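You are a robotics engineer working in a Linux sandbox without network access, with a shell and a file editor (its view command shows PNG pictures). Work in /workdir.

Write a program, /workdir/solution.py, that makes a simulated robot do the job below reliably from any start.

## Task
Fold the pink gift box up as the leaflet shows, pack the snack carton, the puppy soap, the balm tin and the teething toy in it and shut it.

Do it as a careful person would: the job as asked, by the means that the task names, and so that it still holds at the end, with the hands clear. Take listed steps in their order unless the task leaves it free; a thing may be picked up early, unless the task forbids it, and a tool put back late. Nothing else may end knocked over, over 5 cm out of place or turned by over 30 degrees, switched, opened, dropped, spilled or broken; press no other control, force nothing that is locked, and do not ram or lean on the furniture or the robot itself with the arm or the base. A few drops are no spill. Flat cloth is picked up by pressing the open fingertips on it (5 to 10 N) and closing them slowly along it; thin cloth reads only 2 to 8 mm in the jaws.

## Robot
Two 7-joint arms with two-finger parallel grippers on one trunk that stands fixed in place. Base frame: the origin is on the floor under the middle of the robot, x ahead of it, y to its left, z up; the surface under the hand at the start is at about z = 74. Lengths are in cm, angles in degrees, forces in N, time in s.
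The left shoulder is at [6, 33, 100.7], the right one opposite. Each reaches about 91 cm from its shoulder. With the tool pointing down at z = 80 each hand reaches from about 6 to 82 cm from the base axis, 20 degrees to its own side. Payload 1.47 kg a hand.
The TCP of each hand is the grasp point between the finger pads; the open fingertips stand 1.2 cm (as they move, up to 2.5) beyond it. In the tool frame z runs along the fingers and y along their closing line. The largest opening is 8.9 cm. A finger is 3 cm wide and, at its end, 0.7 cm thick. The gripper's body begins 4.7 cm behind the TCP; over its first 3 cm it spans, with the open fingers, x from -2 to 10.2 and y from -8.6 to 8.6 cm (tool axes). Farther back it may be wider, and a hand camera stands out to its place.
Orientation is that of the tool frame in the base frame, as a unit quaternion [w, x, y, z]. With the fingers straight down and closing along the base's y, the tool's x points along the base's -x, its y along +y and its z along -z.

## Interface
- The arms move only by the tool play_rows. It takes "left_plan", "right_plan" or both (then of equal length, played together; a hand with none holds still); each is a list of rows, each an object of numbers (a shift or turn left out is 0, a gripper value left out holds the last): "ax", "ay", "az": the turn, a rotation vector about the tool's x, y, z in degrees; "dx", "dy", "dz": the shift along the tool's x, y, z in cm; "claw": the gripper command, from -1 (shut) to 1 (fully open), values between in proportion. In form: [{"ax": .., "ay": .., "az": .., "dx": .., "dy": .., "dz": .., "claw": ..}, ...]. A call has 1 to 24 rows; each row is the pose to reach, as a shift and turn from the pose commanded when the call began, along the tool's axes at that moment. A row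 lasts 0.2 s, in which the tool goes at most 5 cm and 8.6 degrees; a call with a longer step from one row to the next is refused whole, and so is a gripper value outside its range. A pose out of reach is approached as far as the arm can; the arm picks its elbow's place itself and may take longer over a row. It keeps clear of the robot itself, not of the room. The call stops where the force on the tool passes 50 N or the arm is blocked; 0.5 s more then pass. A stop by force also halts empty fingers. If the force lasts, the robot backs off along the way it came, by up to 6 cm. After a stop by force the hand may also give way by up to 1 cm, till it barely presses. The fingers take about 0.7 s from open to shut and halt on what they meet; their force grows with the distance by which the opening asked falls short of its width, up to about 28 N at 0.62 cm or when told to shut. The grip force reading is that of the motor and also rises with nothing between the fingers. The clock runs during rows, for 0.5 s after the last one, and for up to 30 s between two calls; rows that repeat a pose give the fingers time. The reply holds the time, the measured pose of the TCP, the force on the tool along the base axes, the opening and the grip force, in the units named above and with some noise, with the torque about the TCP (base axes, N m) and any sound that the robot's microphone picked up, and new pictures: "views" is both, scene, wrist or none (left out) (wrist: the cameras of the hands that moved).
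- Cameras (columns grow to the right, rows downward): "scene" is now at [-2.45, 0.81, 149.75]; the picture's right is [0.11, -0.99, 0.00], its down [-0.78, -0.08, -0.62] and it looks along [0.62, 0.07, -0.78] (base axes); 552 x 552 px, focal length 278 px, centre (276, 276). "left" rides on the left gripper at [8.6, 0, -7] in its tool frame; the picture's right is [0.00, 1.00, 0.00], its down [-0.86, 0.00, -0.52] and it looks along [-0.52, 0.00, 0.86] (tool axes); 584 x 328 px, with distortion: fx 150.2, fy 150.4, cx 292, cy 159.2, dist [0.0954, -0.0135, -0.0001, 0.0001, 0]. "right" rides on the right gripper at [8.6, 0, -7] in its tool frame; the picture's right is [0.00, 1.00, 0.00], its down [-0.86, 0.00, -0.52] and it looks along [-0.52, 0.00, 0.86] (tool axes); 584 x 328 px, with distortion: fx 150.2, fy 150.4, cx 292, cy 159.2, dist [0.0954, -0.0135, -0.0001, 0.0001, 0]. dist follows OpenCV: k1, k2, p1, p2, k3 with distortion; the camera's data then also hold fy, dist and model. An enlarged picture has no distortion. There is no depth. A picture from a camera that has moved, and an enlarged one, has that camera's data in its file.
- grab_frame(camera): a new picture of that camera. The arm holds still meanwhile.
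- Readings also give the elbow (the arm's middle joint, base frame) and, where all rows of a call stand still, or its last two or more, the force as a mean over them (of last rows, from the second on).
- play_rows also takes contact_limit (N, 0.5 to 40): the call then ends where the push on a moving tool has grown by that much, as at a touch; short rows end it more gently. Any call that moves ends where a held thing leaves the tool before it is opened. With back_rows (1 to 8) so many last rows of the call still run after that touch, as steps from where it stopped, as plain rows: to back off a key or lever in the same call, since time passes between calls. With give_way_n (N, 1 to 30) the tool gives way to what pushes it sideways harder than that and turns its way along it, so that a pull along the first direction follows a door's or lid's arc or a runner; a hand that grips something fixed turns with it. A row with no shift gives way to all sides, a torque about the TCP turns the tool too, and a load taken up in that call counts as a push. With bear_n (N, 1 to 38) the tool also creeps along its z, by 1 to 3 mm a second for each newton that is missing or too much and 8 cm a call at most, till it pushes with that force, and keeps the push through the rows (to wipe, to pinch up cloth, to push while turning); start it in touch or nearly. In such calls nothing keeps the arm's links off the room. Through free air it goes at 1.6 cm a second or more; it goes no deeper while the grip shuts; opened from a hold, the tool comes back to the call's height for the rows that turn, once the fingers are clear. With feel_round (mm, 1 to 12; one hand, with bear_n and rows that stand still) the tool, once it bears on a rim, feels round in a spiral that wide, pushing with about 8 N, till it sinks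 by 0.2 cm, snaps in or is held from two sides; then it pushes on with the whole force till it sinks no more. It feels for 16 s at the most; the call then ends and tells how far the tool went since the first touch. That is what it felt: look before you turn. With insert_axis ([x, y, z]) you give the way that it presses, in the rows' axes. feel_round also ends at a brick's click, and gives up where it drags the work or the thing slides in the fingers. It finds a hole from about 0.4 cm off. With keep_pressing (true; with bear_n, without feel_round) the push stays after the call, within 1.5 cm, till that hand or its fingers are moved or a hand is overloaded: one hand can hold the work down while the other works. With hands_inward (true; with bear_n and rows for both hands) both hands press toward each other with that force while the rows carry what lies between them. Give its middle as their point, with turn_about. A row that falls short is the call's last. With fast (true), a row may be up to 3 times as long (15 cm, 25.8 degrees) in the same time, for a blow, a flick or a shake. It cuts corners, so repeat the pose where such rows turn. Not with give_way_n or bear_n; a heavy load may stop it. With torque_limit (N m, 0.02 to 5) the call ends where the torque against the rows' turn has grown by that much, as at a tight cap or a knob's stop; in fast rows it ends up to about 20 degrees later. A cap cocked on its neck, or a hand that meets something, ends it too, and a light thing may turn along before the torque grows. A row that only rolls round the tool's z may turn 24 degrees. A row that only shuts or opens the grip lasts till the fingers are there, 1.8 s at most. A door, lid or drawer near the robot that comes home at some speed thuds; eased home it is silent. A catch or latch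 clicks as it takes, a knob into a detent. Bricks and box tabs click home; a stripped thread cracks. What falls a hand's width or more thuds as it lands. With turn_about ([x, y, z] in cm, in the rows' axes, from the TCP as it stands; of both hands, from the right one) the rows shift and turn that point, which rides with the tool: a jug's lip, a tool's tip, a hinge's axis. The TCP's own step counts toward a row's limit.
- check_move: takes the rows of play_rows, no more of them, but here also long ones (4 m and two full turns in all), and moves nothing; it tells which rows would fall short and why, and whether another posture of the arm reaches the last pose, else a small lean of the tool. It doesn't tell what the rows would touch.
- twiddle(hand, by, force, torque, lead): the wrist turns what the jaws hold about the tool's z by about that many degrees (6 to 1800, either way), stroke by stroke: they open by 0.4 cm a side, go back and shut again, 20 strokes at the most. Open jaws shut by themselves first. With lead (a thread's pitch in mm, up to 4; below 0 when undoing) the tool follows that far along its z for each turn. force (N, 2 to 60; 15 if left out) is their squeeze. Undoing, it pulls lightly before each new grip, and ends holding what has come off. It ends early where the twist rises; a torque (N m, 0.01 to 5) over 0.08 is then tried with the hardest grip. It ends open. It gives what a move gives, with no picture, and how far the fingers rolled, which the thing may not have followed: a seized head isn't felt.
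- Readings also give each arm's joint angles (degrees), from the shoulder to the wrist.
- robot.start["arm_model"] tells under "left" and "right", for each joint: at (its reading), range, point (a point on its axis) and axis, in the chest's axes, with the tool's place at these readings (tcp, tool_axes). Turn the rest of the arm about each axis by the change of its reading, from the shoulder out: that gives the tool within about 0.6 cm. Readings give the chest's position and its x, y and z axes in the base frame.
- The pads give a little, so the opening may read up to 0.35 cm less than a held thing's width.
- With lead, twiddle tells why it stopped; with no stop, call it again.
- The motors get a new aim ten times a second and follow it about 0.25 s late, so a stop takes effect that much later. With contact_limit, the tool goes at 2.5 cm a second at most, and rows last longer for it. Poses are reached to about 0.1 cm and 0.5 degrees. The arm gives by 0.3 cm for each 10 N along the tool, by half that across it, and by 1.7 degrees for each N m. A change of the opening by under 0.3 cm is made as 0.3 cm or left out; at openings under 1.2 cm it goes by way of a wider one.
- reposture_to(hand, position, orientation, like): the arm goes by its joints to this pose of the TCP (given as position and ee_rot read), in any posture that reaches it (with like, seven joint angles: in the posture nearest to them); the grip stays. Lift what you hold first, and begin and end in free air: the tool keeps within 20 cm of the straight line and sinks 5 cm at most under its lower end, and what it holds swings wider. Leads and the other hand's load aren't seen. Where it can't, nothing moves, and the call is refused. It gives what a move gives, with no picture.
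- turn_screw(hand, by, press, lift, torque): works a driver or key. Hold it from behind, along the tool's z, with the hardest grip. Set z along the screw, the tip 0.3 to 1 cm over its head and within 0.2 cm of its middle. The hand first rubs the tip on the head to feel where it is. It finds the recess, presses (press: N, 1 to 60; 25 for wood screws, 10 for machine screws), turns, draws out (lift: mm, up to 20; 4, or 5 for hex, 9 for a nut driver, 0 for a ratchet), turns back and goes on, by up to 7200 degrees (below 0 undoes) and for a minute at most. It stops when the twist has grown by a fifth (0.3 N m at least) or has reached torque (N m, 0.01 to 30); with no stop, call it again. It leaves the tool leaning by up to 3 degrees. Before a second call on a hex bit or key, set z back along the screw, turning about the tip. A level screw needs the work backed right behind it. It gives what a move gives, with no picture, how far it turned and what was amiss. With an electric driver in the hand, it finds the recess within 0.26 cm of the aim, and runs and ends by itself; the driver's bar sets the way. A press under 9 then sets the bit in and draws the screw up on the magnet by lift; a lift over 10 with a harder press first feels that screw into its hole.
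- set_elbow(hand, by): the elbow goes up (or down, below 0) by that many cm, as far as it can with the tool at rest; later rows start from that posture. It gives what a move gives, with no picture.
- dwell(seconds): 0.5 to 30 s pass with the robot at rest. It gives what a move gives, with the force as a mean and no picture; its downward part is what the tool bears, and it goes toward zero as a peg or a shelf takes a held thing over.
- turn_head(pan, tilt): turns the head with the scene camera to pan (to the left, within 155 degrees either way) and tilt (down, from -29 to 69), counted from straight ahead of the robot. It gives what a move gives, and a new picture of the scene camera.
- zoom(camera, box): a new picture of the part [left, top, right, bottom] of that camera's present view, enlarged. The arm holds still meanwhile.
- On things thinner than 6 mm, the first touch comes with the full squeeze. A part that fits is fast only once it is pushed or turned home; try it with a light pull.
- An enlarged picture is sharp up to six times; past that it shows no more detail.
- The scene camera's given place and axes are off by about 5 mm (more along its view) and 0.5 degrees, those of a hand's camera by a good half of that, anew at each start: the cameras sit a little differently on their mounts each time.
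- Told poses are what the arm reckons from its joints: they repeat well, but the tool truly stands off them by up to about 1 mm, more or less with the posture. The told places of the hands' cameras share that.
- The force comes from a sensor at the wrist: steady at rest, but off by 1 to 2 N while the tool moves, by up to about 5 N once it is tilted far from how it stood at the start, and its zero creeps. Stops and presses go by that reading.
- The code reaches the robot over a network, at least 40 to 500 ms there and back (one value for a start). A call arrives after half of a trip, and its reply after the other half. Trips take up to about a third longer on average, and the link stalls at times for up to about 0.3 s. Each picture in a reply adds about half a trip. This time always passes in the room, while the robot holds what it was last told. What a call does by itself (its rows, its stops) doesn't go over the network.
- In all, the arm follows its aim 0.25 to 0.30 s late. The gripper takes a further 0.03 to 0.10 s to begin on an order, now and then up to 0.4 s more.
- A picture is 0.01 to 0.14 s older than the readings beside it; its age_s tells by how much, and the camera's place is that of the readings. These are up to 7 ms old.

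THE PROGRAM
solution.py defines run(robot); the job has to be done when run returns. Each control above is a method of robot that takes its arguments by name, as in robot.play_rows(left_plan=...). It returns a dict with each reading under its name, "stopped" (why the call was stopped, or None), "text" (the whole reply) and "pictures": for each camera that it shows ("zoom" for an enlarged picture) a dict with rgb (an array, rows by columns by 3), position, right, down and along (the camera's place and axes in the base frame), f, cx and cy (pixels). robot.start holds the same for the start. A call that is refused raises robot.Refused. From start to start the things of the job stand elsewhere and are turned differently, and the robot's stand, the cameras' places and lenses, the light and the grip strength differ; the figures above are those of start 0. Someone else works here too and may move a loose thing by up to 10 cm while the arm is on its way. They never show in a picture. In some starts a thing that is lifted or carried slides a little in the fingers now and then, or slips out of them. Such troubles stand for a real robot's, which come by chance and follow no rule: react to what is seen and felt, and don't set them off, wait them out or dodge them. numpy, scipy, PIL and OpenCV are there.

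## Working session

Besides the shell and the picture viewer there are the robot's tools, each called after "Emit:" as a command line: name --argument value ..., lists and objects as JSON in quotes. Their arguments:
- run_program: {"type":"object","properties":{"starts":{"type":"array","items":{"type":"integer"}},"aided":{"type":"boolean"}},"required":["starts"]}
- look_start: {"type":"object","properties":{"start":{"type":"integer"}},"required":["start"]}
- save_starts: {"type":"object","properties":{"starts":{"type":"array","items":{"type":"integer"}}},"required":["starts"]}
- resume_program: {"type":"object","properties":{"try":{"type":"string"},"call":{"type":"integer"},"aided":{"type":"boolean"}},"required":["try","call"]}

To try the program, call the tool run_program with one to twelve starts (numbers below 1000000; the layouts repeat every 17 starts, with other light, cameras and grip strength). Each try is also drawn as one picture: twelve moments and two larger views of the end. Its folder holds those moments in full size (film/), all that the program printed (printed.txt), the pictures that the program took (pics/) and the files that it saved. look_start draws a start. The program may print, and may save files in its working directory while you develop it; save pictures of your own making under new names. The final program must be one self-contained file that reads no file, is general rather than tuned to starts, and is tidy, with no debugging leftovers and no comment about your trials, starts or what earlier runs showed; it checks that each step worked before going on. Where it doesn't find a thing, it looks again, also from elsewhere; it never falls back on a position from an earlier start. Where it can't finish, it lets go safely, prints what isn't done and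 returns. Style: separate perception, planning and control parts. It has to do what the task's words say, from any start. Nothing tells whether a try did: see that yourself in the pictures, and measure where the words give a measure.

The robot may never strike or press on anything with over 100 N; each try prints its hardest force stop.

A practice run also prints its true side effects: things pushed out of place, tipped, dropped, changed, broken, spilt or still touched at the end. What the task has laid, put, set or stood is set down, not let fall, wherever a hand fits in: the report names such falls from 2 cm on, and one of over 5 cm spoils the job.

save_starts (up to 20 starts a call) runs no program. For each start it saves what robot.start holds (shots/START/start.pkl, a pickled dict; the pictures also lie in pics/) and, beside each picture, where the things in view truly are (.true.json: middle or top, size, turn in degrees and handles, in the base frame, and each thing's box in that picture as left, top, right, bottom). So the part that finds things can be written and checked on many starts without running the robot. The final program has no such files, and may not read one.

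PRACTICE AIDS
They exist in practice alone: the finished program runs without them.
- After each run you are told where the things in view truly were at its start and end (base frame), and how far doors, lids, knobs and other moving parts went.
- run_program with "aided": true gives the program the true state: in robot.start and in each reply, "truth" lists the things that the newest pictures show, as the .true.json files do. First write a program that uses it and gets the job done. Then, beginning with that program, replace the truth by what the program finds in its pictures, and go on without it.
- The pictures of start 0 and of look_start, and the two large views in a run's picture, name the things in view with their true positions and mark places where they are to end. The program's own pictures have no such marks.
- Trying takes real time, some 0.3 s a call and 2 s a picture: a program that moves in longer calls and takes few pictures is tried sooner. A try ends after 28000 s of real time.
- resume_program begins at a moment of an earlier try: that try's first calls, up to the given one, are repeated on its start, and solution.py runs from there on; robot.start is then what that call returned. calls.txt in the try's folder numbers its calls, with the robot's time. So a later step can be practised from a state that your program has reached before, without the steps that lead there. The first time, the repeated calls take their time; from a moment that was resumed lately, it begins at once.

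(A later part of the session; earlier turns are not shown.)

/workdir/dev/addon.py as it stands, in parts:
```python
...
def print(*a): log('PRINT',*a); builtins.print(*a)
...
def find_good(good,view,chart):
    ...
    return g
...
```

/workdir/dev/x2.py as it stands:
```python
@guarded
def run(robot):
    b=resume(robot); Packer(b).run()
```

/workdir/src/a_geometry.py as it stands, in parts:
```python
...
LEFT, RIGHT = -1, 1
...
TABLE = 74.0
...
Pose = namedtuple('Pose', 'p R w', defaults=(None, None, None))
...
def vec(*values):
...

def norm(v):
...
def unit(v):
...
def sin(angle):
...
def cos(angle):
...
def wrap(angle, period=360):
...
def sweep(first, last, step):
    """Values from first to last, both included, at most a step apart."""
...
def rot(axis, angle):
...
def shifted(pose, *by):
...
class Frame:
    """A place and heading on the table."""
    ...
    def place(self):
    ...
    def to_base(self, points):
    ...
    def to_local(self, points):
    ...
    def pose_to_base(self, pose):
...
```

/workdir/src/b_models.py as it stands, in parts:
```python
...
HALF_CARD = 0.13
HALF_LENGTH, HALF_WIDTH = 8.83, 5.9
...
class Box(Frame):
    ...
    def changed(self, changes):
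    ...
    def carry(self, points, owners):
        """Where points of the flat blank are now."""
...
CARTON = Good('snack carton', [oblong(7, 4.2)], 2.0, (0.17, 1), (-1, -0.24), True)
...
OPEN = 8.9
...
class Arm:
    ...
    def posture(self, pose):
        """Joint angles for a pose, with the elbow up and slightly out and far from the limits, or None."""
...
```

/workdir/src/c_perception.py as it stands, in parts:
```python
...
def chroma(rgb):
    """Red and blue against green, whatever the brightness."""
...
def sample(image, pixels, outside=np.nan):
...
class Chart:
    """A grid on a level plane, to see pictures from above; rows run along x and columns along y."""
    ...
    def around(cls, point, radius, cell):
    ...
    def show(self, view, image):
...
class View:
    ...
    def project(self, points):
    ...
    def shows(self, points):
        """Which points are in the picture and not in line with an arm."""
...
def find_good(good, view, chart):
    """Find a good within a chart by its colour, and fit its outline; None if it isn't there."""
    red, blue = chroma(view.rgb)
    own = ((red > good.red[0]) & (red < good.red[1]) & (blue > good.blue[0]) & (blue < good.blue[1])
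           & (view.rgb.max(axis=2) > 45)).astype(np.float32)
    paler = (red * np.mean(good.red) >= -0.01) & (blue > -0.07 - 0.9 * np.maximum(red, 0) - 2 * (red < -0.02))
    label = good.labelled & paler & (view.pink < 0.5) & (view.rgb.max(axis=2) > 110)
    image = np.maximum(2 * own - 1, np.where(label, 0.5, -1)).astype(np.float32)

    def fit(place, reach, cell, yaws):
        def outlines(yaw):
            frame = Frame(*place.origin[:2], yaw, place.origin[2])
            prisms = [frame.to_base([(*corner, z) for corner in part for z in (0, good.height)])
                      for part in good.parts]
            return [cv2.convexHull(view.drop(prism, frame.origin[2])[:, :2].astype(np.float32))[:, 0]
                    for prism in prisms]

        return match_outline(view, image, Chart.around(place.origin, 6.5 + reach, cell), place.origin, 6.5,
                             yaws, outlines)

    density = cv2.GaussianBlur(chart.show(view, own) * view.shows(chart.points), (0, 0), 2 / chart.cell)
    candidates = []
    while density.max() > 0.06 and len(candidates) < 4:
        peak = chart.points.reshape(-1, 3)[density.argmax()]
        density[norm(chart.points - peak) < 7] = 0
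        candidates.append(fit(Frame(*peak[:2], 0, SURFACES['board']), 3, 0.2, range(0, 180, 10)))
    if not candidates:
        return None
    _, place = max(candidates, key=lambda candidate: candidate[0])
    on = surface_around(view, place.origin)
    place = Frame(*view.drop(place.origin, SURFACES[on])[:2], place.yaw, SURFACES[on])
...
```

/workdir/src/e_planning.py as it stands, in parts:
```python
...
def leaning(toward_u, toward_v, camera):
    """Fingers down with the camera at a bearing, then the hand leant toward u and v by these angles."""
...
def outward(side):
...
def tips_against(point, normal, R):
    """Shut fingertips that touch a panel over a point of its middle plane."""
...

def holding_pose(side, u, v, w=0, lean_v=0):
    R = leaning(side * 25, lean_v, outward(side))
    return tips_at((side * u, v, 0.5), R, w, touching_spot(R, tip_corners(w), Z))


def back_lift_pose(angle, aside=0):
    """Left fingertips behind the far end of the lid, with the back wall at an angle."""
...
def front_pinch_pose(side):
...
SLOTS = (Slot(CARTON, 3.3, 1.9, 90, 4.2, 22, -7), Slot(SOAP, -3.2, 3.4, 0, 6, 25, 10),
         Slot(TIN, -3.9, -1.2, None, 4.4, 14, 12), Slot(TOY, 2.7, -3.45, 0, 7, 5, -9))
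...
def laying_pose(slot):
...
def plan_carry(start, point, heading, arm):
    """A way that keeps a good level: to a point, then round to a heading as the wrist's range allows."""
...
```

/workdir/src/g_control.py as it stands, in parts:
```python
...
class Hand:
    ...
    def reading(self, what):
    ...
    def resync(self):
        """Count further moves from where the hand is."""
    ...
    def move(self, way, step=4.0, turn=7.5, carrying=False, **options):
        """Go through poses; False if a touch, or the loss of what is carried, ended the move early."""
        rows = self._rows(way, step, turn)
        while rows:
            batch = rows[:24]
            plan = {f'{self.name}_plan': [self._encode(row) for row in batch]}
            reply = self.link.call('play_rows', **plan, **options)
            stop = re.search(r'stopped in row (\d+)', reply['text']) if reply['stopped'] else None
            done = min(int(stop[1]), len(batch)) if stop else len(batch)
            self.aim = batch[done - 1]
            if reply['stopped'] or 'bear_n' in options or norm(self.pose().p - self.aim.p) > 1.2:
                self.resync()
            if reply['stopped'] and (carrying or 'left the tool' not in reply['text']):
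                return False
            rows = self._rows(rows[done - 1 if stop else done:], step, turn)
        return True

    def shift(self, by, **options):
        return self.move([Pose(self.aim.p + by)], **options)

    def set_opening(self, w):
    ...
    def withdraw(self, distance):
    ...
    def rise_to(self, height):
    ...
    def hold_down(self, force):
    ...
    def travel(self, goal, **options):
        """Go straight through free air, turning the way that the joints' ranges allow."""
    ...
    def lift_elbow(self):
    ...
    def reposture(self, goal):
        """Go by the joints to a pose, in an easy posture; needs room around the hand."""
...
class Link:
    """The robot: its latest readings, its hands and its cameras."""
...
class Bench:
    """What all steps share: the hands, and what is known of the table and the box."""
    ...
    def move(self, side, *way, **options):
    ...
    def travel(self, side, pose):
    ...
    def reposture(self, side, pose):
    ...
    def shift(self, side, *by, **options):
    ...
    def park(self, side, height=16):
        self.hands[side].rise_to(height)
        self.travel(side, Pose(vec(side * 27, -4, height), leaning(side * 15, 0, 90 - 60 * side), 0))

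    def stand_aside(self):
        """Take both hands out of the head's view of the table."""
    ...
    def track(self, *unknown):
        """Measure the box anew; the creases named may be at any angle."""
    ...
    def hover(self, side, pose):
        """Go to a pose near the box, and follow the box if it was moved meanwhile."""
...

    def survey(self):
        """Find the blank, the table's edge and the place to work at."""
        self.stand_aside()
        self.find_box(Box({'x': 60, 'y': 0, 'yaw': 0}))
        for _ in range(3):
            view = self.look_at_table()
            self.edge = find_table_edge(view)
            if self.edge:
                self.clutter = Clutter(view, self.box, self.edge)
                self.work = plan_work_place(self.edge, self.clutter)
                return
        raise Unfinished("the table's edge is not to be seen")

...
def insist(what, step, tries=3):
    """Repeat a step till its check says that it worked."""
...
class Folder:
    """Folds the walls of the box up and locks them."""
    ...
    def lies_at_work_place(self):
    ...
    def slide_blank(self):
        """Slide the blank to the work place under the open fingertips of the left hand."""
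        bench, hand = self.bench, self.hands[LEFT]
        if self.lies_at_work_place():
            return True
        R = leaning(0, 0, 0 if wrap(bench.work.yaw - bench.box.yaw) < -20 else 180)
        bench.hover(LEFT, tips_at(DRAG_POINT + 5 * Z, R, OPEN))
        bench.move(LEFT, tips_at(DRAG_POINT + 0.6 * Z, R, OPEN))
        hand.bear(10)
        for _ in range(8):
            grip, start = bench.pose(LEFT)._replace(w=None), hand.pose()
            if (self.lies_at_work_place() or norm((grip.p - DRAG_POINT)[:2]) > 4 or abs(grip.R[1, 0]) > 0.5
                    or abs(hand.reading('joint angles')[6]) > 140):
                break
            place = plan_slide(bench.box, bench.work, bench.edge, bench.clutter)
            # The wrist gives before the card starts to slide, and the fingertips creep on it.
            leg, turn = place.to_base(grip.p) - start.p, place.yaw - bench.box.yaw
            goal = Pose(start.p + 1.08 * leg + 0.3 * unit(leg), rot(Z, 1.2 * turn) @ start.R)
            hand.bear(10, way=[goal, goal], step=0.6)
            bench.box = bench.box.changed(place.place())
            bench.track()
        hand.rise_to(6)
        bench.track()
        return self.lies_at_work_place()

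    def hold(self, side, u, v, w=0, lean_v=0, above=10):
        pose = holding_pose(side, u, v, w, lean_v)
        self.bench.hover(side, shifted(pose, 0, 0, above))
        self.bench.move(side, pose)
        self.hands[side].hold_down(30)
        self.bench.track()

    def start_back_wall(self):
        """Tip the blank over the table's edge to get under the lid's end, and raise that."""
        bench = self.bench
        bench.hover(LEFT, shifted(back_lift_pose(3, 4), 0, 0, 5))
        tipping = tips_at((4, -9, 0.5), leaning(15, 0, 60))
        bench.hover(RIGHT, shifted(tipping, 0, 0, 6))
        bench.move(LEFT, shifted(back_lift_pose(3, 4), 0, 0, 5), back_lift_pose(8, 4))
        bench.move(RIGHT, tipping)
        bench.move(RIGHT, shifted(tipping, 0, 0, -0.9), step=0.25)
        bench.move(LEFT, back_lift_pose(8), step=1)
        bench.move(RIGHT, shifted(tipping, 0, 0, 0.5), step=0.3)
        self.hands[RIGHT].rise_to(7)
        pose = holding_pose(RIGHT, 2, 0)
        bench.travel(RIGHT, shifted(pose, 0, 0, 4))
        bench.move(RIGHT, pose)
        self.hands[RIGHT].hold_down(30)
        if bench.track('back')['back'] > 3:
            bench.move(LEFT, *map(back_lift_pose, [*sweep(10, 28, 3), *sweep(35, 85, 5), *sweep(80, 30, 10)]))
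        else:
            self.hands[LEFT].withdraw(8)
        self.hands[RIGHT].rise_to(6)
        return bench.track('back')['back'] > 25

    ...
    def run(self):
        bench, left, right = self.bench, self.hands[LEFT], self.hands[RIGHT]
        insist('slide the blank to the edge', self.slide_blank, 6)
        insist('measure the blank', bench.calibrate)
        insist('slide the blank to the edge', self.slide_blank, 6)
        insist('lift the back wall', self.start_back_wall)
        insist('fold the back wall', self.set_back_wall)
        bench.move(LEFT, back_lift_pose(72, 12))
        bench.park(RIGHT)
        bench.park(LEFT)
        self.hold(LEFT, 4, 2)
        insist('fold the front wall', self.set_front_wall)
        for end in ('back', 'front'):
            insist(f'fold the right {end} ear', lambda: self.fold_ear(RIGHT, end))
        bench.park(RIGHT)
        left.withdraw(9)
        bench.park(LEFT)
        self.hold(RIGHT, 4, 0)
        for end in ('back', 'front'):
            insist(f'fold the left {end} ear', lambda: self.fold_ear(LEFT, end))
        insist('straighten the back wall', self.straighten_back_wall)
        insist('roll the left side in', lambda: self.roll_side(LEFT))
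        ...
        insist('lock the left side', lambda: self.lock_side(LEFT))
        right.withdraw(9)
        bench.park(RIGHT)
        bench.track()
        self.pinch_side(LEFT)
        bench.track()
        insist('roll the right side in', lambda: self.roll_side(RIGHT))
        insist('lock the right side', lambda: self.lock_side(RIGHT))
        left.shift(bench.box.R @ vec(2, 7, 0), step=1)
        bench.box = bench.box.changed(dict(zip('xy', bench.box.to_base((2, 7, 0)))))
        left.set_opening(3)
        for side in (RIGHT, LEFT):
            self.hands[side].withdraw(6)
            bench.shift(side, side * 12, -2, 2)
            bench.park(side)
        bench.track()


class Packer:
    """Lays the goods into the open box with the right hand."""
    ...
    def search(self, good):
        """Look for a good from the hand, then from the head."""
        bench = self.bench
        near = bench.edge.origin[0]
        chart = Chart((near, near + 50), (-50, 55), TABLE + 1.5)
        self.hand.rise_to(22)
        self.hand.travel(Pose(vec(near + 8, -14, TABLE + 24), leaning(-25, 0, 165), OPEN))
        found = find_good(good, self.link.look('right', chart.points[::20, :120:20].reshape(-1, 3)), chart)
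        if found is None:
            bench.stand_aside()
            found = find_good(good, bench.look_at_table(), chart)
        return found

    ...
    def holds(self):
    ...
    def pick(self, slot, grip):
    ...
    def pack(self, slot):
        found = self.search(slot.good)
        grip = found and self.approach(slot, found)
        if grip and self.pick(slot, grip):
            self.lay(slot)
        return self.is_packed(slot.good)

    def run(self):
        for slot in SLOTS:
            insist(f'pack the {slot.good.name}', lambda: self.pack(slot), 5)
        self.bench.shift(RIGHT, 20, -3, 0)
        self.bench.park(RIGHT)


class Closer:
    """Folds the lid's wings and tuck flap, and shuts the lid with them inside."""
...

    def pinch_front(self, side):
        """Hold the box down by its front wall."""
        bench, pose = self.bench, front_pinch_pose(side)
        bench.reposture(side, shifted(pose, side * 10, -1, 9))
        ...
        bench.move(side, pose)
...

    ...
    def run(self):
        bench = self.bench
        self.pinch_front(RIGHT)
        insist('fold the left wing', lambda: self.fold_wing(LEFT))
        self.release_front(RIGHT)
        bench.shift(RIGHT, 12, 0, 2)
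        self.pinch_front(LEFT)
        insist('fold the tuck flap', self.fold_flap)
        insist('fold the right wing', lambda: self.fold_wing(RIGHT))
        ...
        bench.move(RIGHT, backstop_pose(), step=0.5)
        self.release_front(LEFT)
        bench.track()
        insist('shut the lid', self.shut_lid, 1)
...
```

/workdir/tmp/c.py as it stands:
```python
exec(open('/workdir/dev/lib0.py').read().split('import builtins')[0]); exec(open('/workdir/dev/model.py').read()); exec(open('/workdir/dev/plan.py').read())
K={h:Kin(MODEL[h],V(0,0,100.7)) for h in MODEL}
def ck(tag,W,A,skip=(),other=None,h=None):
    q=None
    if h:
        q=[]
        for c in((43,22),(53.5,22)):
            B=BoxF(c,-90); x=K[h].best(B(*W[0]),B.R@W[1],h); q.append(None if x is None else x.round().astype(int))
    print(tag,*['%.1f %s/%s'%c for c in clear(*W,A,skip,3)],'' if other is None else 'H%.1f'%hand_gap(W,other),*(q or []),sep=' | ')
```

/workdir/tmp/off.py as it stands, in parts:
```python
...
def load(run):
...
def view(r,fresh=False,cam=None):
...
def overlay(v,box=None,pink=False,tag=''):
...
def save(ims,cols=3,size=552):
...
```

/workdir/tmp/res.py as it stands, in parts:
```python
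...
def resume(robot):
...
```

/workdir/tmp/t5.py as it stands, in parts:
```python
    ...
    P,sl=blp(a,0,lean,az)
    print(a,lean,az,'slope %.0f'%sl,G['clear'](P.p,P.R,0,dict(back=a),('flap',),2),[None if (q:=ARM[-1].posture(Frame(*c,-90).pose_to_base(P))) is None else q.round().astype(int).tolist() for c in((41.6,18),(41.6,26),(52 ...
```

```bash
cd /workdir; sed -i 's/^for a,lean,az in.*/for a,lean,az in((8,57,3),(8,57,5),(8,57,7),(12,65,5),(16,71,5),(25,72,5),(35,72,5),(60,58,5),(72,52,5),(96,43,5),(130,35,5)):/; s/for c in((41.6,18),(41.6,26),(52.6,18))/for c in((52.6,18),(53.4,20))/' tmp/t5.py; python3 tmp/t5.py
```

```text
8 57 3 slope 33 [(0.37, 'link-1', 'table'), (0.42, 'pad+1', 'lid')] [None, None]
8 57 5 slope 33 [(0.34, 'pad+1', 'lid'), (0.34, 'pad-1', 'lid')] [[-3, 82, -23, 35, 80, 87, -26], None]
8 57 7 slope 34 [(0.27, 'pad+1', 'lid'), (0.27, 'pad-1', 'lid')] [[-1, 78, -23, 43, 81, 85, -29], [-6, 86, -23, 28, 80, 87, -23]]
12 65 5 slope 25 [(0.45, 'pad+1', 'lid'), (0.46, 'pad-1', 'lid')] [[-7, 88, -23, 27, 87, 92, -25], None]
16 71 5 slope 20 [(0.52, 'pad+1', 'lid'), (0.59, 'pad-1', 'lid')] [[-21, 92, 41, 25, 28, 82, -19], None]
25 72 5 slope 18 [(0.69, 'pad+1', 'lid'), (0.69, 'pad-1', 'lid')] [[-5, 79, -23, 41, 92, 96, -30], None]
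35 72 5 slope 17 [(0.78, 'pad-1', 'lid'), (0.86, 'pad+1', 'lid')] [[-3, 70, -24, 53, 91, 98, -33], [-6, 74, -24, 45, 91, 99, -30]]
60 58 5 slope 19 [(0.76, 'pad-1', 'lid'), (1.1, 'pad+1', 'lid')] [[-2, 42, -14, 81, 67, 83, -33], [-1, 45, -19, 76, 69, 88, -33]]
72 52 5 slope 15 [(0.88, 'pad-1', 'lid'), (1.3, 'link+1', 'flap')] [[5, 32, -19, 91, 63, 80, -32], [2, 34, -18, 88, 62, 82, -32]]
96 43 5 slope -1 [(1.52, 'pad-1', 'lid'), (1.54, 'link+1', 'flap')] [[8, 13, -17, 111, 51, 70, -28], [5, 15, -16, 108, 50, 72, -29]]
130 35 5 slope -29 [(1.93, 'pad-1', 'lid'), (2.31, 'pad+1', 'lid')] [[9, -6, -13, 136, 42, 57, -25], [19, -4, -26, 134, 40, 58, -26]]
```

```bash
cd /workdir; python3 - <<'E'
def sub(path,pairs):
    s=open(path).read()
    for a,b in pairs:
        assert s.count(a)==1,(s.count(a),a)
        s=s.replace(a,b)
    open(path,'w').write(s)
open('tmp/ed.py','w').write('''def sub(path,*pairs):
    path='/workdir/src/'+{'a':'a_geometry','b':'b_models','c':'c_perception','e':'e_planning','g':'g_control'}[path]+'.py' if len(path)==1 else path
    s=open(path).read()
    for a,b in zip(pairs[::2],pairs[1::2]):
        if '@@@' in a:
            x,y=a.split('@@@'); assert s.count(x)==1,(s.count(x),x); i=s.index(x); j=s.index(y,i+len(x)) if y else len(s); s=s[:i]+b+s[j:]
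        else:
            assert s.count(a)==1,(s.count(a),a); s=s.replace(a,b)
    open(path,'w').write(s)
''')
E
python3 - <<'E'
exec(open('/workdir/tmp/ed.py').read())
sub('e','def back_lift_pose(@@@def back_press_pose','''def back_lift_pose(box, angle, aside=0):
    """Left fingertips behind the far end of the lid, with the back wall at an angle.

    The fingers lie flat, or the card would slide off them; for a far box the hand swings toward the robot.
    """
    up, behind = vec(0, cos(angle), sin(angle)), vec(0, sin(angle), -cos(angle))
    swing = np.interp(box.origin[0], [47, 53], [0, 8]) * np.interp(angle, [30, 60], [1, 0])
    R = rot(Z, swing) @ leaning(-np.interp(angle, [8, 16, 35, 65, 120], [56, 71, 71, 55, 35]), 0, 90)
    return tips_against(vec(-5.5 - aside, HALF_WIDTH, HALF_CARD) + 19.2 * up, behind, R)


''',
'''def holding_pose(side, u, v, w=0, lean_v=0):
    R = leaning(side * 25, lean_v, outward(side))''','''def holding_pose(side, u, v, w=0):
    R = leaning(side * 25, 0, outward(side))''')
sub('g',
"""            if reply['stopped'] or 'bear_n' in options or norm(self.pose().p - self.aim.p) > 1.2:
                self.resync()
            if reply['stopped'] and (carrying or 'left the tool' not in reply['text']):
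                return False
""","""            short = norm(self.pose().p - self.aim.p) if 'out of reach' in reply['text'] else 0
            if reply['stopped'] or short or 'bear_n' in options:
                self.resync()
            if short > 2.5 or reply['stopped'] and (carrying or 'left the tool' not in reply['text']):
                return False
""",
'"""Go through poses; False if a touch, or the loss of what is carried, ended the move early."""','"""Go through poses; False if a touch, the arm\'s reach or the loss of a load ended the move early."""',
'    def lift_elbow(self):@@@    def reposture(self, goal):','',
"""            self.resync()
        self.travel(goal)
""","""            self.resync()
        self.travel(goal)

    def untwist(self):
        \"\"\"Take up an easy posture again if the arm has drifted far from it; needs room around the hand.\"\"\"
        joints = self.arm.posture(self.aim)
        if joints is not None and np.abs(joints - self.reading('joint angles')).max() > 40:
            self.reposture(self.aim)
""",
"""leaning(side * 15, 0, 90 - 60 * side), 0))
""","""leaning(side * 15, 0, 90 - 60 * side), 0))
        self.hands[side].untwist()
""",
'''    def survey(self):''','''    def in_place(self, slack=1):
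        u, v, _ = self.work.to_local(self.box.origin)
        return max(abs(u) / 1.5, abs(v) / 0.4, abs(wrap(self.box.yaw - self.work.yaw)) / 1.2) < slack

    def pinch_front(self, side):
        pose = front_pinch_pose(side)
        self.reposture(side, shifted(pose, side * 10, -1, 9))
        self.hover(side, shifted(pose, 0, 0, 5))
        if self.move(side, pose, step=0.5, contact_limit=5) and self.hands[side].set_opening(0) < 0.7:
            return True
        self.release_front(side)
        return False

    def release_front(self, side):
        self.hands[side].set_opening(front_pinch_pose(side).w)
        self.hands[side].withdraw(6)

    def carry_box(self, side):
        """Slide the box, which this hand pinches, to the work place."""
        self.hands[side].move([self.work.pose_to_base(self.pose(side))._replace(w=None)], step=0.8, turn=2)
        self.box = self.box.changed(self.work.place())

    def realign(self, slack):
        """Bring the box, whose front wall stands, back to the work place if it has strayed."""
        def fetch():
            if not self.in_place(slack) and self.pinch_front(LEFT):
                self.track()
                self.carry_box(LEFT)
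                self.release_front(LEFT)
                self.park(LEFT)
                self.track()
            return self.in_place(slack)

        insist('bring the box back into place', fetch)

    def let_go(self):
        """Take both hands off whatever they hold, and out of the way."""
        for hand in self.hands.values():
            hand.resync()
            hand.set_opening(min(OPEN, hand.pose().w + 1.5))
            hand.withdraw(8)
            hand.rise_to(26)

    def survey(self):''',
'    def lies_at_work_place(self):@@@    def slide_blank','',
"""        if self.lies_at_work_place():
            return True""","""        if bench.in_place():
            return True""",
"if (self.lies_at_work_place() or","if (bench.in_place() or",
"return self.lies_at_work_place()","return bench.in_place()",
"""    def hold(self, side, u, v, w=0, lean_v=0, above=10):
        pose = holding_pose(side, u, v, w, lean_v)""","""    def hold(self, side, u, v, w=0, above=10):
        pose = holding_pose(side, u, v, w)""",
'''    def start_back_wall(self):''','''    def lid_end(self, angle, aside=0):
        return back_lift_pose(self.bench.box, angle, aside)

    def start_back_wall(self):''',
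"""        bench.park(LEFT)
        self.hold(RIGHT, 4, 0)
""","""        bench.park(LEFT)
        bench.track()
        bench.realign(1.5)
        self.hold(RIGHT, 4, 0)
""",
"""        left.shift(bench.box.R @ vec(2, 7, 0), step=1)
        bench.box = bench.box.changed(dict(zip('xy', bench.box.to_base((2, 7, 0)))))
""","""        bench.work = Frame(*bench.work.to_base((2, 7, 0))[:2], bench.work.yaw)
        bench.carry_box(LEFT)
""",
"""leaning(-25, 0, 165), OPEN))
""","""leaning(-25, 0, 165), OPEN))
        self.hand.untwist()
""",
'    def lay(self, slot):@@@    def is_packed','''    def carry(self, way):
        return self.hand.move(way, step=2, turn=6, carrying=True) and self.holds()

    def lay(self, slot):
        """Carry a good low to the side of the box, lift it over the wall and set it down."""
        bench, hand, goal = self.bench, self.hand, laying_pose(slot)._replace(w=None)
        beside = vec(*bench.box.to_base((26, -2, 0))[:2], max(hand.aim.p[2], TABLE + 6.3))
        if not self.carry(plan_carry(hand.aim, beside, bench.box.yaw - 90, hand.arm)):
            return False
        bench.track()
        way = [goal._replace(p=vec(17, -2, goal.p[2] + 4)), goal._replace(p=vec(15, -2, goal.p[2] + 7.5))]
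        for inward in (0, 0.8, 1.6):
            spot = shifted(goal, *(-inward * unit(vec(slot.u, slot.v, 0))))
            if not self.carry(map(bench.box.pose_to_base, [*way, shifted(spot, 0, -0.3, 7.5)])):
                return False
            bench.move(RIGHT, shifted(spot, 0, -0.3, 2.6), shifted(spot, 0, 0, 2.3), shifted(spot, 0, 0, -0.15),
                       step=0.3, contact_limit=2, carrying=True)
            if bench.pose(RIGHT).p[2] < goal.p[2] + 3.3:
                hand.move([Pose(w=w) for w in sweep(slot.width, slot.width + 0.7, 0.35)])
                bench.shift(RIGHT, -np.sign(slot.u) * 0.3, 0, 3, step=1)
                return True
            way = [shifted(spot, 0, -0.3, 7.5)]
        return False

    def put_back(self, grip):
        """Set a good that is still in the hand down where it was taken."""
        self.hand.rise_to(12)
        self.hand.travel(shifted(grip, 0, 0, 8)._replace(w=None))
        self.hand.move([grip._replace(w=None)], step=0.4, contact_limit=2)
        self.hand.set_opening(OPEN)

''',
"""        if grip and self.pick(slot, grip):
            self.lay(slot)
""","""        if grip and self.pick(slot, grip) and not self.lay(slot) and self.holds():
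            self.put_back(grip)
""",
"""        for slot in SLOTS:
            insist(""","""        for slot in SLOTS:
            self.bench.realign(8)
            insist(""",
'''    def pinch_front(self, side):
        """Hold the box down by its front wall."""@@@    def fold_wing''','''    def hold_front(self, side):
        """Hold the box down by its front wall."""
        insist('take hold of the front wall', lambda: self.bench.pinch_front(side))
        self.hands[side].hold_down(15)
        self.bench.track()

''',
"self.pinch_front(RIGHT)","self.hold_front(RIGHT)",
"        self.pinch_front(LEFT)\n","        self.hold_front(LEFT)\n",
"        self.release_front(RIGHT)","        bench.release_front(RIGHT)",
"        self.release_front(LEFT)\n        bench","        bench.release_front(LEFT)\n        bench",
)
open('/workdir/src/h_run.py','w').write('''def run(robot):
    bench = Bench(Link(robot))
    steps = {'find the box': bench.survey, 'fold the box up': Folder(bench).run,
             'pack the goods': Packer(bench).run, 'shut the box': Closer(bench).run}
    for index, step in enumerate(steps.values()):
        try:
            step()
        except (Unfinished, robot.Refused) as trouble:
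            bench.let_go()
            print(f'Not done: {", ".join(list(steps)[index:])} ({trouble}).')
            return
    print('The gift box is folded, packed and shut.')
''')
E
./mk state x2
```

```text
1788 solution.py
```

Emit:
resume_program --try "039_start5" --call 230 --aided true

```text
start 5: the program ran to its end; ended at 740 s after 91 calls; force stops 0; side effects: none; picture: runs/041_start5/film.png
truly, at the start (base frame, cm): pink gift box middle [55.5, 22.3, 74.1], turned -88.0 degrees; snack carton middle [59.9, -24.0, 75.8], turned -159.0 degrees; pink gift box inside top [55.9, 22.3, 74.3], turned -88.0 degrees; puppy soap middle [65.9, -29.1, 75.7], turned -152.0 degrees; balm tin middle [60.9, -16.2, 75.7], turned -156.0 degrees; teething toy middle [54.9, -11.8, 75.7], turned -151.0 degrees; pink gift box right front ear middle [47.3, 10.8, 74.1], turned to -0.0 degrees (shut 90.0, open 0.0); pink gift box front wall middle [46.7, 21.9, 74.1], turned to 0.0 degrees (shut 90.0, open 0.0); pink gift box right outer wall middle [56.0, 10.6, 74.1], turned to -0.0 degrees (shut 90.0, open 0.0); pink gift box right wall top middle [56.1, 7.3, 74.1], turned to 0.0 degrees (shut 90.0, open 0.0); pink gift box right inner wall middle [56.3, 4.2, 74.1], turned to 0.0 degrees (shut 90.0, open 0.0); gift goods board middle [60.1, -20.7, 74.6], turned -156.0 degrees; pink gift box left front ear middle [46.4, 33.0, 74.1], turned to -0.0 degrees (shut 90.0, open 0.0); pink gift box right back ear middle [64.6, 11.6, 74.1], turned to 0.0 degrees (shut 90.0, open 0.0); pink gift box back wall middle [64.3, 22.7, 74.1], turned to -0.0 degrees (shut 90.0, open 0.0); pink gift box left outer wall middle [55.0, 34.0, 74.1], turned to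 -0.0 degrees (shut 90.0, open 0.0)
truly, at the end (base frame, cm): pink gift box middle [42.1, 17.9, 74.1], turned -90.0 degrees; snack carton middle [44.1, 14.7, 75.3], turned 1.0 degrees; pink gift box inside top [42.5, 17.9, 74.3], turned -90.0 degrees; puppy soap middle [65.9, -29.1, 75.7], turned -152.0 degrees; balm tin middle [60.9, -16.2, 75.7], turned -156.0 degrees; teething toy middle [54.9, -11.8, 75.7], turned -151.0 degrees; pink gift box tuck flap middle [48.0, 17.9, 94.0], turned to 1.1 degrees (shut 90.0, open 0.0); pink gift box lid middle [48.1, 17.9, 85.7], turned to 0.5 degrees (shut 90.0, open 0.0); pink gift box right lid wing middle [48.2, 8.1, 85.8], turned to -1.1 degrees (shut 90.0, open 0.0); pink gift box right wall top middle [42.1, 9.4, 79.9], turned to 93.9 degrees (shut 90.0, open 0.0); pink gift box left lid wing middle [48.0, 27.8, 85.8], turned to 0.0 degrees (shut 90.0, open 0.0); pink gift box left wall top middle [42.1, 26.4, 79.9], turned to 94.5 degrees (shut 90.0, open 0.0); pink gift box front wall middle [36.2, 17.9, 77.0], turned to 89.7 degrees (shut 90.0, open 0.0); pink gift box back wall middle [48.0, 17.9, 77.1], turned to 89.4 degrees (shut 90.0, open 0.0); pink gift box right inner wall middle [42.1, 9.7, 77.1], turned to 86.4 degrees (shut 90.0, open 0.0); pink gift box right outer wall middle [42.2, 9.1, 77.1], turned to 89.6 degrees (shut 90.0, open 0.0)
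truly, parts that move: pink gift box right front ear turns from 90 (shut) to 0 (open) degrees: -0 at the start, -0 to 89.5 on the way, 89.5 at the end; pink gift box front wall turns from 90 (shut) to 0 (open) degrees: 0 at the start, 0 to 89.7 on the way, 89.7 at the end; pink gift box right outer wall turns from 90 (shut) to 0 (open) degrees: -0 at the start, -0 to 89.6 on the way, 89.6 at the end; pink gift box right wall top turns from 90 (shut) to 0 (open) degrees: 0 at the start, 0 to 93.9 on the way, 93.9 at the end; pink gift box right inner wall turns from 90 (shut) to 0 (open) degrees: 0 at the start, 0 to 86.4 on the way, 86.4 at the end; pink gift box left front ear turns from 90 (shut) to 0 (open) degrees: -0 at the start, -0 to 89.5 on the way, 89.5 at the end; pink gift box right back ear turns from 90 (shut) to 0 (open) degrees: 0 at the start, 0 to 89.5 on the way, 89.5 at the end; pink gift box back wall turns from 90 (shut) to 0 (open) degrees: -0 at the start, -0 to 89.4 on the way, 89.4 at the end
```

```bash
cd /workdir; cut -c1-170 runs/041_start5/detail.txt | head -90
```

```text
# 232  1.5 7.2 -0.1 e(0.06 0.09 0.1) 339/363
233 realign.fetch.pinch_front.reposture L F-0,-0,0 w0.00 Lbe=90 front=90 |29,-14,-28,146,1,46,91
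234 realign.fetch.pinch_front.reposture L F-0,0,0 w2.40 |29,-14,-28,146,1,46,90
235 realign.fetch.pinch_front.hover.travel L F0,0,0 w2.40 back=89 |37,-3,-20,144,10,37,98
# 236 realign.fetch.pinch_front.hover 1.6 7.2 0.3 e(0.01 -0.00 0.5) 219/238
237 realign.fetch.pinch_front L F0,0,0 w2.40 |37,4,-19,146,19,28,91
238 realign.fetch.pinch_front L F-0,-0,0 w0.27 box(49.3,16.4,74.2 y-89 t0) |37,4,-19,146,19,28,91
# 239 realign.fetch 1.5 7.3 0.4 e(-0.02 0.12 -0.4) 185/201
240 realign.fetch.carry_box L F0,0,0 w0.27 box(42.1,17.9,74.2 y-90 t0) |36,-8,-18,161,12,24,97
241 realign.fetch.release_front L F0,0,0 w2.40 |36,-8,-18,161,12,24,97
242 realign.fetch.release_front L F0,0,1 w2.40 |32,-21,-17,159,2,37,104
243 realign.fetch.park L F0,-0,0 w2.40 |30,-28,-15,155,0,48,106
244 realign.fetch.park.travel L F0,-0,0 w0.00 Rbe=90 |28,-24,-54,143,-6,58,41
245 realign.fetch.park L F0,-0,0 w0.00 |-14,-14,-13,143,12,58,25
246 realign.fetch.park L F-0,-0,0 w0.00 |-14,-14,-13,142,11,59,25
# 247 realign.fetch 0.0 0.2 0.1 e(0.07 0.06 0.3) 377/402
248 pack.search R F1,-0,-1 w0.00 |90,-16,-62,128,-1,51,88
249 pack.search R F0,0,-0 w8.87 |103,-36,-65,131,-48,58,-25
250 pack.search R F0,-1,-1 w8.87 |107,-46,-64,133,-66,66,-92
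251 pack.search R F0,0,-1 w8.87 |60,-18,-30,137,-33,40,-113
252 pack.search R F0,-0,-1 w8.87 |60,-18,-30,137,-33,40,-114
# 253 pack.search carton board [42.04 17.83] e [0.31 0.02] 4
254 pack.approach R F0,-0,-1 w8.87 |32,44,-34,66,15,96,-24
255 pack.approach R F0,-0,-1 w8.87 |34,47,-34,73,17,87,-24
# 256 pack.approach carton board [41.98 17.38] e [-0.14  0.07] -1
257 pack.pick R F0,-0,-1 w5.85 |33,49,-33,77,19,81,-21
258 pack.pick R F1,-1,-1 w5.85 |33,51,-32,78,20,78,-21
259 pack.pick R F0,-0,-1 w4.17 carton(59.8,-23.8,75.8 y-160 t0) |33,51,-32,78,20,78,-21
   grip 10.5 4.17
260 pack.pick R F0,-0,-1 w4.17 carton(59.8,-23.9,78.7 y-160 t0) |33,49,-33,77,19,81,-21
261 pack.lay.carry R F-0,0,-1 w4.17 carton(40.5,-8.8,78.5 y-75 t1) |68,15,-24,128,-17,49,-48
262 pack.lay.carry R F0,0,-1 w4.17 carton(41.2,-8.0,78.5 y0 t1) |60,3,-25,149,-49,14,-97
   grip 10.4 4.17
# 263 pack.lay 0.0 0.1 0.1 e(0.05 0.06 0.3) 375/401
264 pack.lay.carry R F-0,-0,-1 w4.17 carton(43.7,14.8,83.1 y0 t7) |71,30,-14,100,-21,46,-108
   grip 10.4 4.17
265 pack.lay R F0,0,-1 w4.17 carton(44.1,14.8,76.5 y0 t7) |70,37,-14,100,-22,38,-104
266 pack.lay R F0,-0,-1 w4.17 carton(44.1,14.8,75.6 y0 t7) |70,38,-14,100,-23,37,-104
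# 266 pack.lay stopped in row 4 (right hand): TOUCH
267 pack.lay R F0,-0,-1 w4.91 carton(44.1,14.7,75.3 y1 t0) |70,38,-14,100,-23,37,-104
268 pack.lay R F-0,0,-1 w4.91 |69,35,-13,100,-22,41,-105
269 pack.is_packed R F0,0,-1 w4.91 |69,28,-11,97,-22,50,-109
270 pack.is_packed.travel R F0,-0,-1 w8.87 |62,26,-5,93,-7,54,-118
# 271 pack.is_packed carton NOT FOUND
272 pack.search R F0,0,-2 w8.87 |61,23,-4,88,-7,62,-119
273 pack.search R F0,0,-1 w8.87 Lfe=90 |52,-17,-23,138,-30,38,-115
# 274 pack.search carton NOT FOUND
275 pack.search.stand_aside L F0,-0,-0 w0.00 |-14,-20,-12,131,9,76,30
276 pack.search.stand_aside L F-0,-0,0 w0.00 |-3,-20,-9,131,-3,68,79
277 pack.search.stand_aside L F0,0,0 w8.87 |-3,-20,-9,131,-3,68,79
278 pack.search.stand_aside R F0,0,-1 w8.87 |53,-18,-23,136,-29,41,-116
279 pack.search.stand_aside R F0,-0,-1 w8.87 |0,-20,-11,131,-4,68,80
280 pack.search.stand_aside R F0,-0,-1 w8.87 |0,-20,-11,131,-4,68,80
# 281 pack.search carton NOT FOUND
282 pack.is_packed.travel R F0,-1,-1 w8.87 |35,-8,0,130,-3,56,-19
283 pack.is_packed.travel R F0,0,-0 w8.87 |44,27,16,93,-19,56,-111
# 284 pack.is_packed carton NOT FOUND
285 pack.search R F1,0,-1 w8.87 |43,24,17,88,-17,63,-113
286 pack.search R F-0,-0,-1 w8.87 |32,-16,-4,139,-21,36,-122
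# 287 pack.search carton NOT FOUND
288 pack.search.stand_aside L F0,0,0 w8.87 |-3,-20,-9,131,-3,68,79
289 pack.search.stand_aside L F-0,0,0 w8.87 |-3,-20,-9,131,-3,68,79
290 pack.search.stand_aside R F-0,-0,-1 w8.87 |32,-17,-4,136,-20,39,-123
291 pack.search.stand_aside R F0,-0,-1 w8.87 |-4,-20,-8,131,-3,68,79
292 pack.search.stand_aside R F0,-0,-1 w8.87 |-4,-20,-8,131,-3,68,78
# 293 pack.search carton NOT FOUND
294 pack.is_packed.travel R F0,-0,-1 w8.87 |33,-8,0,130,-3,56,-20
295 pack.is_packed.travel R F0,-0,-0 w8.87 |45,27,14,93,-18,56,-112
# 296 pack.is_packed carton NOT FOUND
297 pack.search R F0,-0,-2 w8.87 |44,24,15,88,-16,63,-114
298 pack.search R F-0,-0,-1 w8.87 |30,-16,-2,139,-20,35,-122
# 299 pack.search carton NOT FOUND
300 pack.search.stand_aside L F-0,0,0 w8.87 |-3,-20,-9,131,-3,68,79
301 pack.search.stand_aside L F-0,0,0 w8.87 |-3,-20,-9,131,-3,68,79
302 pack.search.stand_aside L F0,0,0 w8.87 |-3,-20,-9,131,-3,68,79
303 pack.search.stand_aside R F-1,0,-1 w8.87 |30,-17,-2,137,-19,39,-123
304 pack.search.stand_aside R F0,-0,-1 w8.87 |-4,-20,-8,131,-3,68,79
305 pack.search.stand_aside R F-0,-0,-1 w8.87 |-4,-20,-8,132,-3,68,78
# 306 pack.search carton NOT FOUND
307 pack.is_packed.travel R F0,-0,-1 w8.87 |31,-8,2,130,-2,55,-20
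308 pack.is_packed.travel R F-0,-0,-1 w8.87 |45,27,15,92,-18,56,-112
# 309 pack.is_packed carton NOT FOUND
310 pack.search R F-0,-0,-2 w8.87 |44,24,16,88,-16,63,-114
311 pack.search R F-0,0,-1 w8.87 |30,-16,-1,139,-21,36,-122
# 312 pack.search carton NOT FOUND
313 pack.search.stand_aside L F-0,-1,0 w8.84 |-3,-20,-9,131,-3,68,79
314 pack.search.stand_aside L F-0,0,-0 w8.87 |-3,-20,-9,131,-3,68,79
315 pack.search.stand_aside R F-0,-0,-1 w8.87 |30,-17,-2,137,-19,39,-123
316 pack.search.stand_aside R F-0,-0,-1 w8.87 |-4,-20,-8,131,-3,68,79
317 pack.search.stand_aside R F0,-0,-1 w8.87 |-4,-20,-8,132,-3,68,78
```

```bash
cd /workdir; python3 -c "
exec(open('tmp/off.py').read())
R=load('041_start5')
ims=[]
for n in (256,271):
    v=view(R[n]); ims.append(overlay(v,None,tag=n))
    red,blue=chroma(v.rgb)
    t=R[n]['truth']['snack carton']; f=Frame(*t['centre'][:2],t['yaw'],t['centre'][2]+1)
    P=f.to_base([(3.2,1.8,0),(-3.2,1.8,0),(3.2,-1.8,0),(0,1.9,0),(0,0,0),(0,5,-2),(-5,0,-2)])
    print(n,v.camera.grey,sample(red,v.project(P)),sample(blue,v.project(P)),sample(v.rgb.max(axis=2),v.project(P)),v.shows(P))
save(ims,2,800)
"
```

```text
256 [206.82 200.01 191.75] [0.16 0.25 0.19 0.17 0.   0.08 0.06] [-0.25 -0.57 -0.39 -0.21  0.   -0.15 -0.15] [193.56 178.85 183.67 175.44 166.38 130.16 159.86] [ True  True  True  True  True  True  True]
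271 [206.82 200.01 191.75] [0.35 0.24 0.36 0.19 0.01 0.13 0.21] [-0.32 -0.3  -0.35 -0.18  0.    0.03  0.02] [ 63.87 155.21  54.57 163.41 158.23 148.47  66.95] [ True  True  True  True  True  True  True]
```

View /workdir/tmp/a.png

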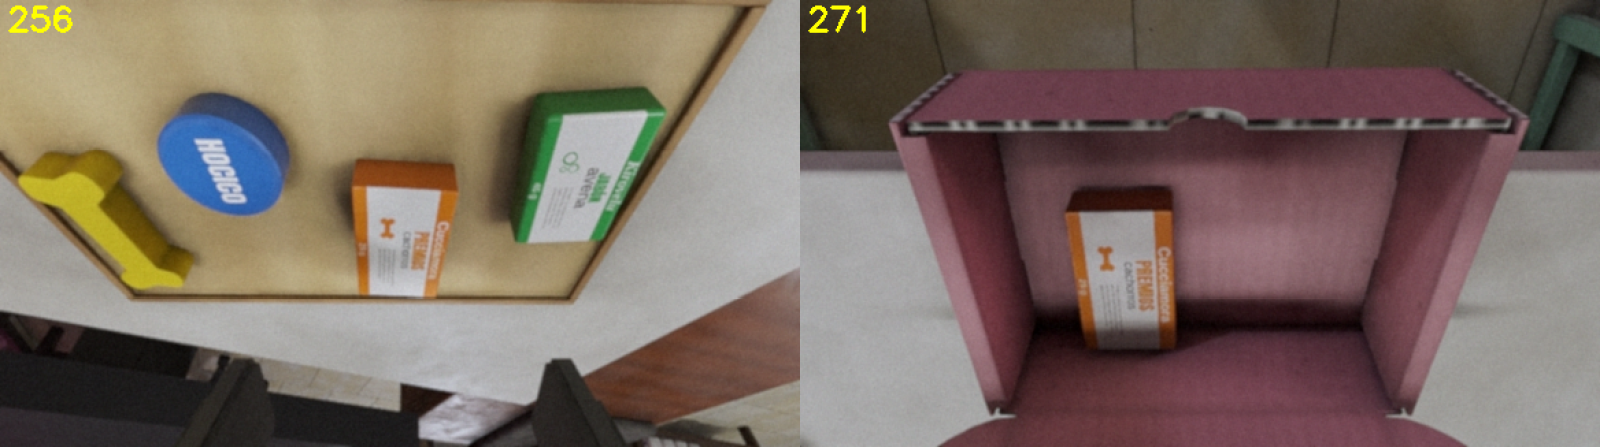

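```bash
cd /workdir; cat > tmp/t6.py <<'E'
exec(open('tmp/off.py').read())
R=load('041_start5')
mo=match_outline
def match_outline(*a):
    r=mo(*a); print('  merit %.2f'%r[0],r[1].origin,r[1].yaw); return r
ims=[]
for n in (253,256,271):
    v=view(R[n]); good=CARTON; t=R[n]['truth'][good.name]
    red, blue = chroma(v.rgb)
    own = ((red > good.red[0]) & (red < good.red[1]) & (blue > good.blue[0]) & (blue < good.blue[1]) & (v.rgb.max(axis=2) > 45)).astype(np.float32)
    chart=Chart.around(vec(*t['centre']),8,.5)
    print(n,cv2.GaussianBlur(chart.show(v, own) * v.shows(chart.points), (0, 0), 2 / chart.cell).max(),t['centre'])
    print(find_good(good,v,chart))
    im=overlay(v); im[own>0]=(255,0,0); ims.append(im)
save(ims,3,552)
E
python3 tmp/t6.py
```

```text
253 0.23436302 [59.9, -24.0, 75.8]
  merit 0.46 [ 60.3 -23.9  74.8] 20
  merit 0.47 [ 60.21 -23.99  74.8 ] 24.5
Sighting(frame=<__main__.Frame object at 0x7f4e15a93d10>, on='board')
256 0.22756867 [59.9, -24.0, 75.8]
  merit 0.52 [ 59.8 -24.1  74.8] 20
  merit 0.54 [ 59.78 -23.91  74.8 ] 20.0
Sighting(frame=<__main__.Frame object at 0x7f4e15a93350>, on='board')
271 0.09315996 [44.1, 14.7, 75.3]
  merit 0.12 [43.4 14.7 74.8] 0
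  merit 0.24 [44.33 14.55 74.26] 1.5
None
```

View /workdir/tmp/a.png

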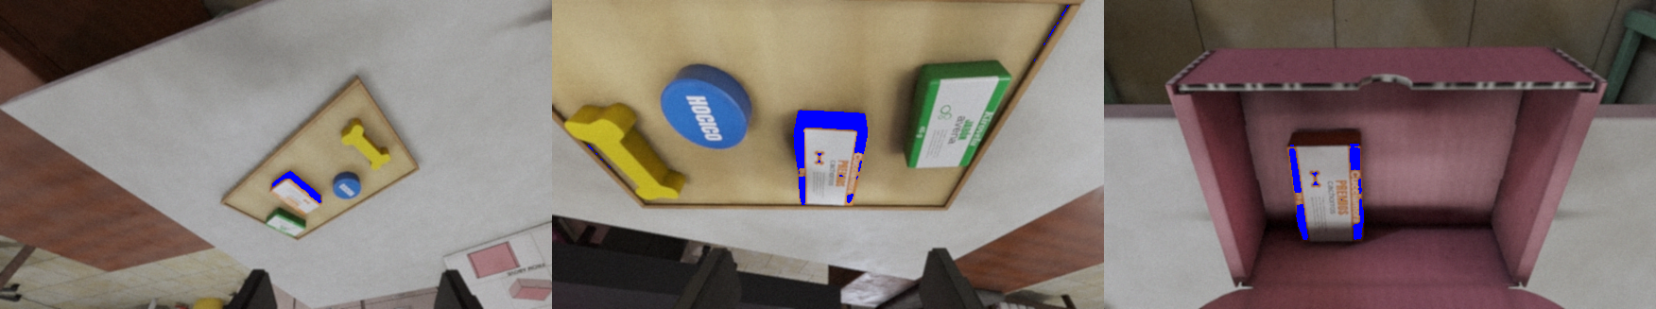

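```bash
cd /workdir; cat tmp/g.py | head -30; python3 - <<'E'
exec(open('/workdir/tmp/ed.py').read())
sub('c',"    label = good.labelled & paler & (view.pink < 0.5) & (view.rgb.max(axis=2) > 110)\n","    label = good.labelled & paler & ((red < 0.05) | (blue < -0.3 * red)) & (view.rgb.max(axis=2) > 55)\n",
"density.max() > 0.06","density.max() > 0.035")
E
python3 tmp/t6.py | grep -v Sight; ls shots | tr '\n' ' '; python3 tmp/g.py 2>&1 | tail -40
```

```text
import pickle,numpy as np,cv2
log=pickle.load(open('runs/003_start5/grip.pkl','rb'))
def proj(c,P):
    d=P-c['position']; z=d@c['along']
    return np.stack([c['cx']+c['f']*(d@c['right'])/z,c['cy']+c['f']*(d@c['down'])/z],-1)
out=[]
for i,((p,R),w,c) in enumerate(log):
    if i in (4,6): continue
    S=26
    a,bb=np.meshgrid(np.arange(-11,11,1/S),np.arange(-15,5,1/S))
    if i<5: L=np.stack([0*a+1.0,a,bb],-1)
    else: L=np.stack([a,0*a,bb],-1)
    uv=proj(c,p+L@R.T).astype(np.float32)
    im=cv2.remap(c['rgb'],uv[...,0]-.5,uv[...,1]-.5,cv2.INTER_CUBIC)
    im=(255*(im/255.)**0.5).astype(np.uint8)
    ov=im.copy()
    for k in range(-11,11): 
        cv2.line(ov,((k+11)*S,0),((k+11)*S,999),(255,0,0) if k==0 else (0,200,255),1); cv2.putText(im,str(k),((k+11)*S-5,20*S-4),0,.35,(255,255,0))
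    for k in range(-15,5): 
        cv2.line(ov,(0,(k+15)*S),(999,(k+15)*S),(255,0,0) if k==0 else (0,200,255),1); cv2.putText(im,str(k),(0,(k+15)*S+4),0,.35,(255,255,0))
    out.append(cv2.addWeighted(im,.75,ov,.25,0))
cv2.imwrite('tmp/a.png',np.vstack([np.hstack(out[:3]),np.hstack(out[3:6])])[...,::-1])
253 0.23436302 [59.9, -24.0, 75.8]
  merit 0.50 [ 60.3 -24.1  74.8] 20
  merit 0.52 [ 60.21 -23.98  74.8 ] 24.5
256 0.22756867 [59.9, -24.0, 75.8]
  merit 0.54 [ 59.8 -23.9  74.8] 20
  merit 0.41 [ 58.6 -24.7  74.8] 20
  merit 0.55 [ 59.71 -23.92  74.8 ] 20.0
271 0.09315996 [44.1, 14.7, 75.3]
  merit 0.28 [43.4 14.7 74.8] 0
  merit 0.40 [44.47 14.62 74.26] 1.5
0 1 10 11 12 13 14 15 16 2 3 4 5 6 7 8 9 
```

```bash
cd /workdir; cat tmp/t2.py | head -30; timeout 500 python3 tmp/t2.py 2>&1 | tail -36 | cut -c1-150
```

```text
O={}; exec(open('/workdir/tmp/c.py').read(),O)
exec(''.join(open('/workdir/src/'+f).read() for f in('a_geometry.py','b_models.py','c_perception.py','e_planning.py')))
def d(t,a,b):
    e=(np.abs(a[0]-b[0]).max(),np.abs(a[1]-b[1]).max(),abs(a[2]-b[2]))
    if max(e)>.015: print(t,np.round(e,3))
for a in(55,90,128): d('back',O['back_pose'](a,0,2),back_lift_pose(a,2))
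for a in(128,160): d('bp',O['back_press'](a),back_press_pose(a))
for a in(-12,30,90,160):
    d('f',O['front_pose'](a),front_wall_pose(a)); d('flap',O['flap_pose'](a,3),flap_pose(a,3))
    for s in(1,-1): d(('be',a),O['bear_pose'](s,a),back_ear_pose(s,a)); d('fe',O['fear_pose'](s,a),front_ear_pose(s,a)); d('w',O['wing_pose'](s,a+18),wing_pose(s,a+18))
for s in(1,-1):
    for a in((0,0,12),(13,68,3),(13,78,18),(12,110,30,3.2)): d('s',O['side_pose'](s,-5,*a),side_roll_pose(s,-5,*a))
    d('s2',O['side_pose'](s,-2.5,88,120,15,3.8,15,None),side_roll_pose(s,-2.5,88,120,15,3.8,-15,None)); d('r',O['raise_pose'](s,-2.5,72,33,1.2,4.5,10),side_raise_pose(s,-2.5,72,33,-10))
d('lid',O['lid_pose'](50,120,17,gap=.3),lid_grip_pose(50,120,17,gap=.3)); d('stop',O['stop_pose'](),backstop_pose())
# low parts of right hand
W=[back_ear_pose(1,a) for a in range(-40,150,10)]+[shifted(back_ear_pose(1,-40),5,1.5,.3),holding_pose(1,18.5,1.3,5),backstop_pose(),side_raise_pose(1,-5,22,55,0),side_raise_pose(1,-3.5,40,55,0)]
for k,w in enumerate(W):
    Q=w.p+np.vstack(list(O['hand_parts'](w.w).values()))@w.R.T; Q=Q[Q[:,2]<3.4]; i=Q[:,0].argmax()
    if Q[i,0]>19: print(k,Q[i].round(1),Q[Q[:,0]>19][:,2].min().round(1))
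for a in(-40,-20,0,20,40,60): O['ck'](a,back_ear_pose(1,a),dict(back=90,front=90,bearR=max(a,-18)),('bearR',))
A={s:Arm(s,O['MODEL'][h],vec(0,0,100.7)) for s,h in HAND.items()}
for x,y in((41.6,18),(41.6,25),(52.5,18),(52.5,22)):
    F=Frame(x,y,-90); G=Frame(x+7,y-2,-90); bad=[]
    L=[(F,-1,'bl%d'%a,back_lift_pose(a,4)) for a in(3,8,20,30,40,50)]+[(F,1,'hold',shifted(holding_pose(1,2,0),0,0,z)) for z in(0,10)]+[(F,1,'fw%d'%a,front_wall_pose(a)) for a in(0,90,160)]+[(F,s,'be%d'%a,back_ear_pose(s,a)) for s in HAND for a in(-40,60,150)]+[(F,s,'fe%d'%a,front_ear_pose(s,a)) for s in HAND for a in(-40,60,150)]+[(G,1,'fp',front_pinch_pose(1)),(G,1,'stop',backstop_pose()),(G,1,'wing',wing_pose(1,0)),(F,-1,'bp80',back_press_pose(80))]
    print(x,y,[(s,n) for f,s,n,w in L if A[s].posture(f.pose_to_base(w)) is None])
Traceback (most recent call last):
  File "/workdir/tmp/t2.py", line 6, in <module>
    for a in(55,90,128): d('back',O['back_pose'](a,0,2),back_lift_pose(a,2))
                                                        ~~~~~~~~~~~~~~^^^^^
  File "<string>", line 760, in back_lift_pose
AttributeError: 'int' object has no attribute 'origin'
```

```bash
cd /workdir; cat > dev/x2.py <<'E'
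@guarded
def run(robot):
    b=resume(robot); b.work=Frame(**b.box.place()); Packer(b).run(); Closer(b).run()
E
./mk state x2
```

```text
1788 solution.py
```

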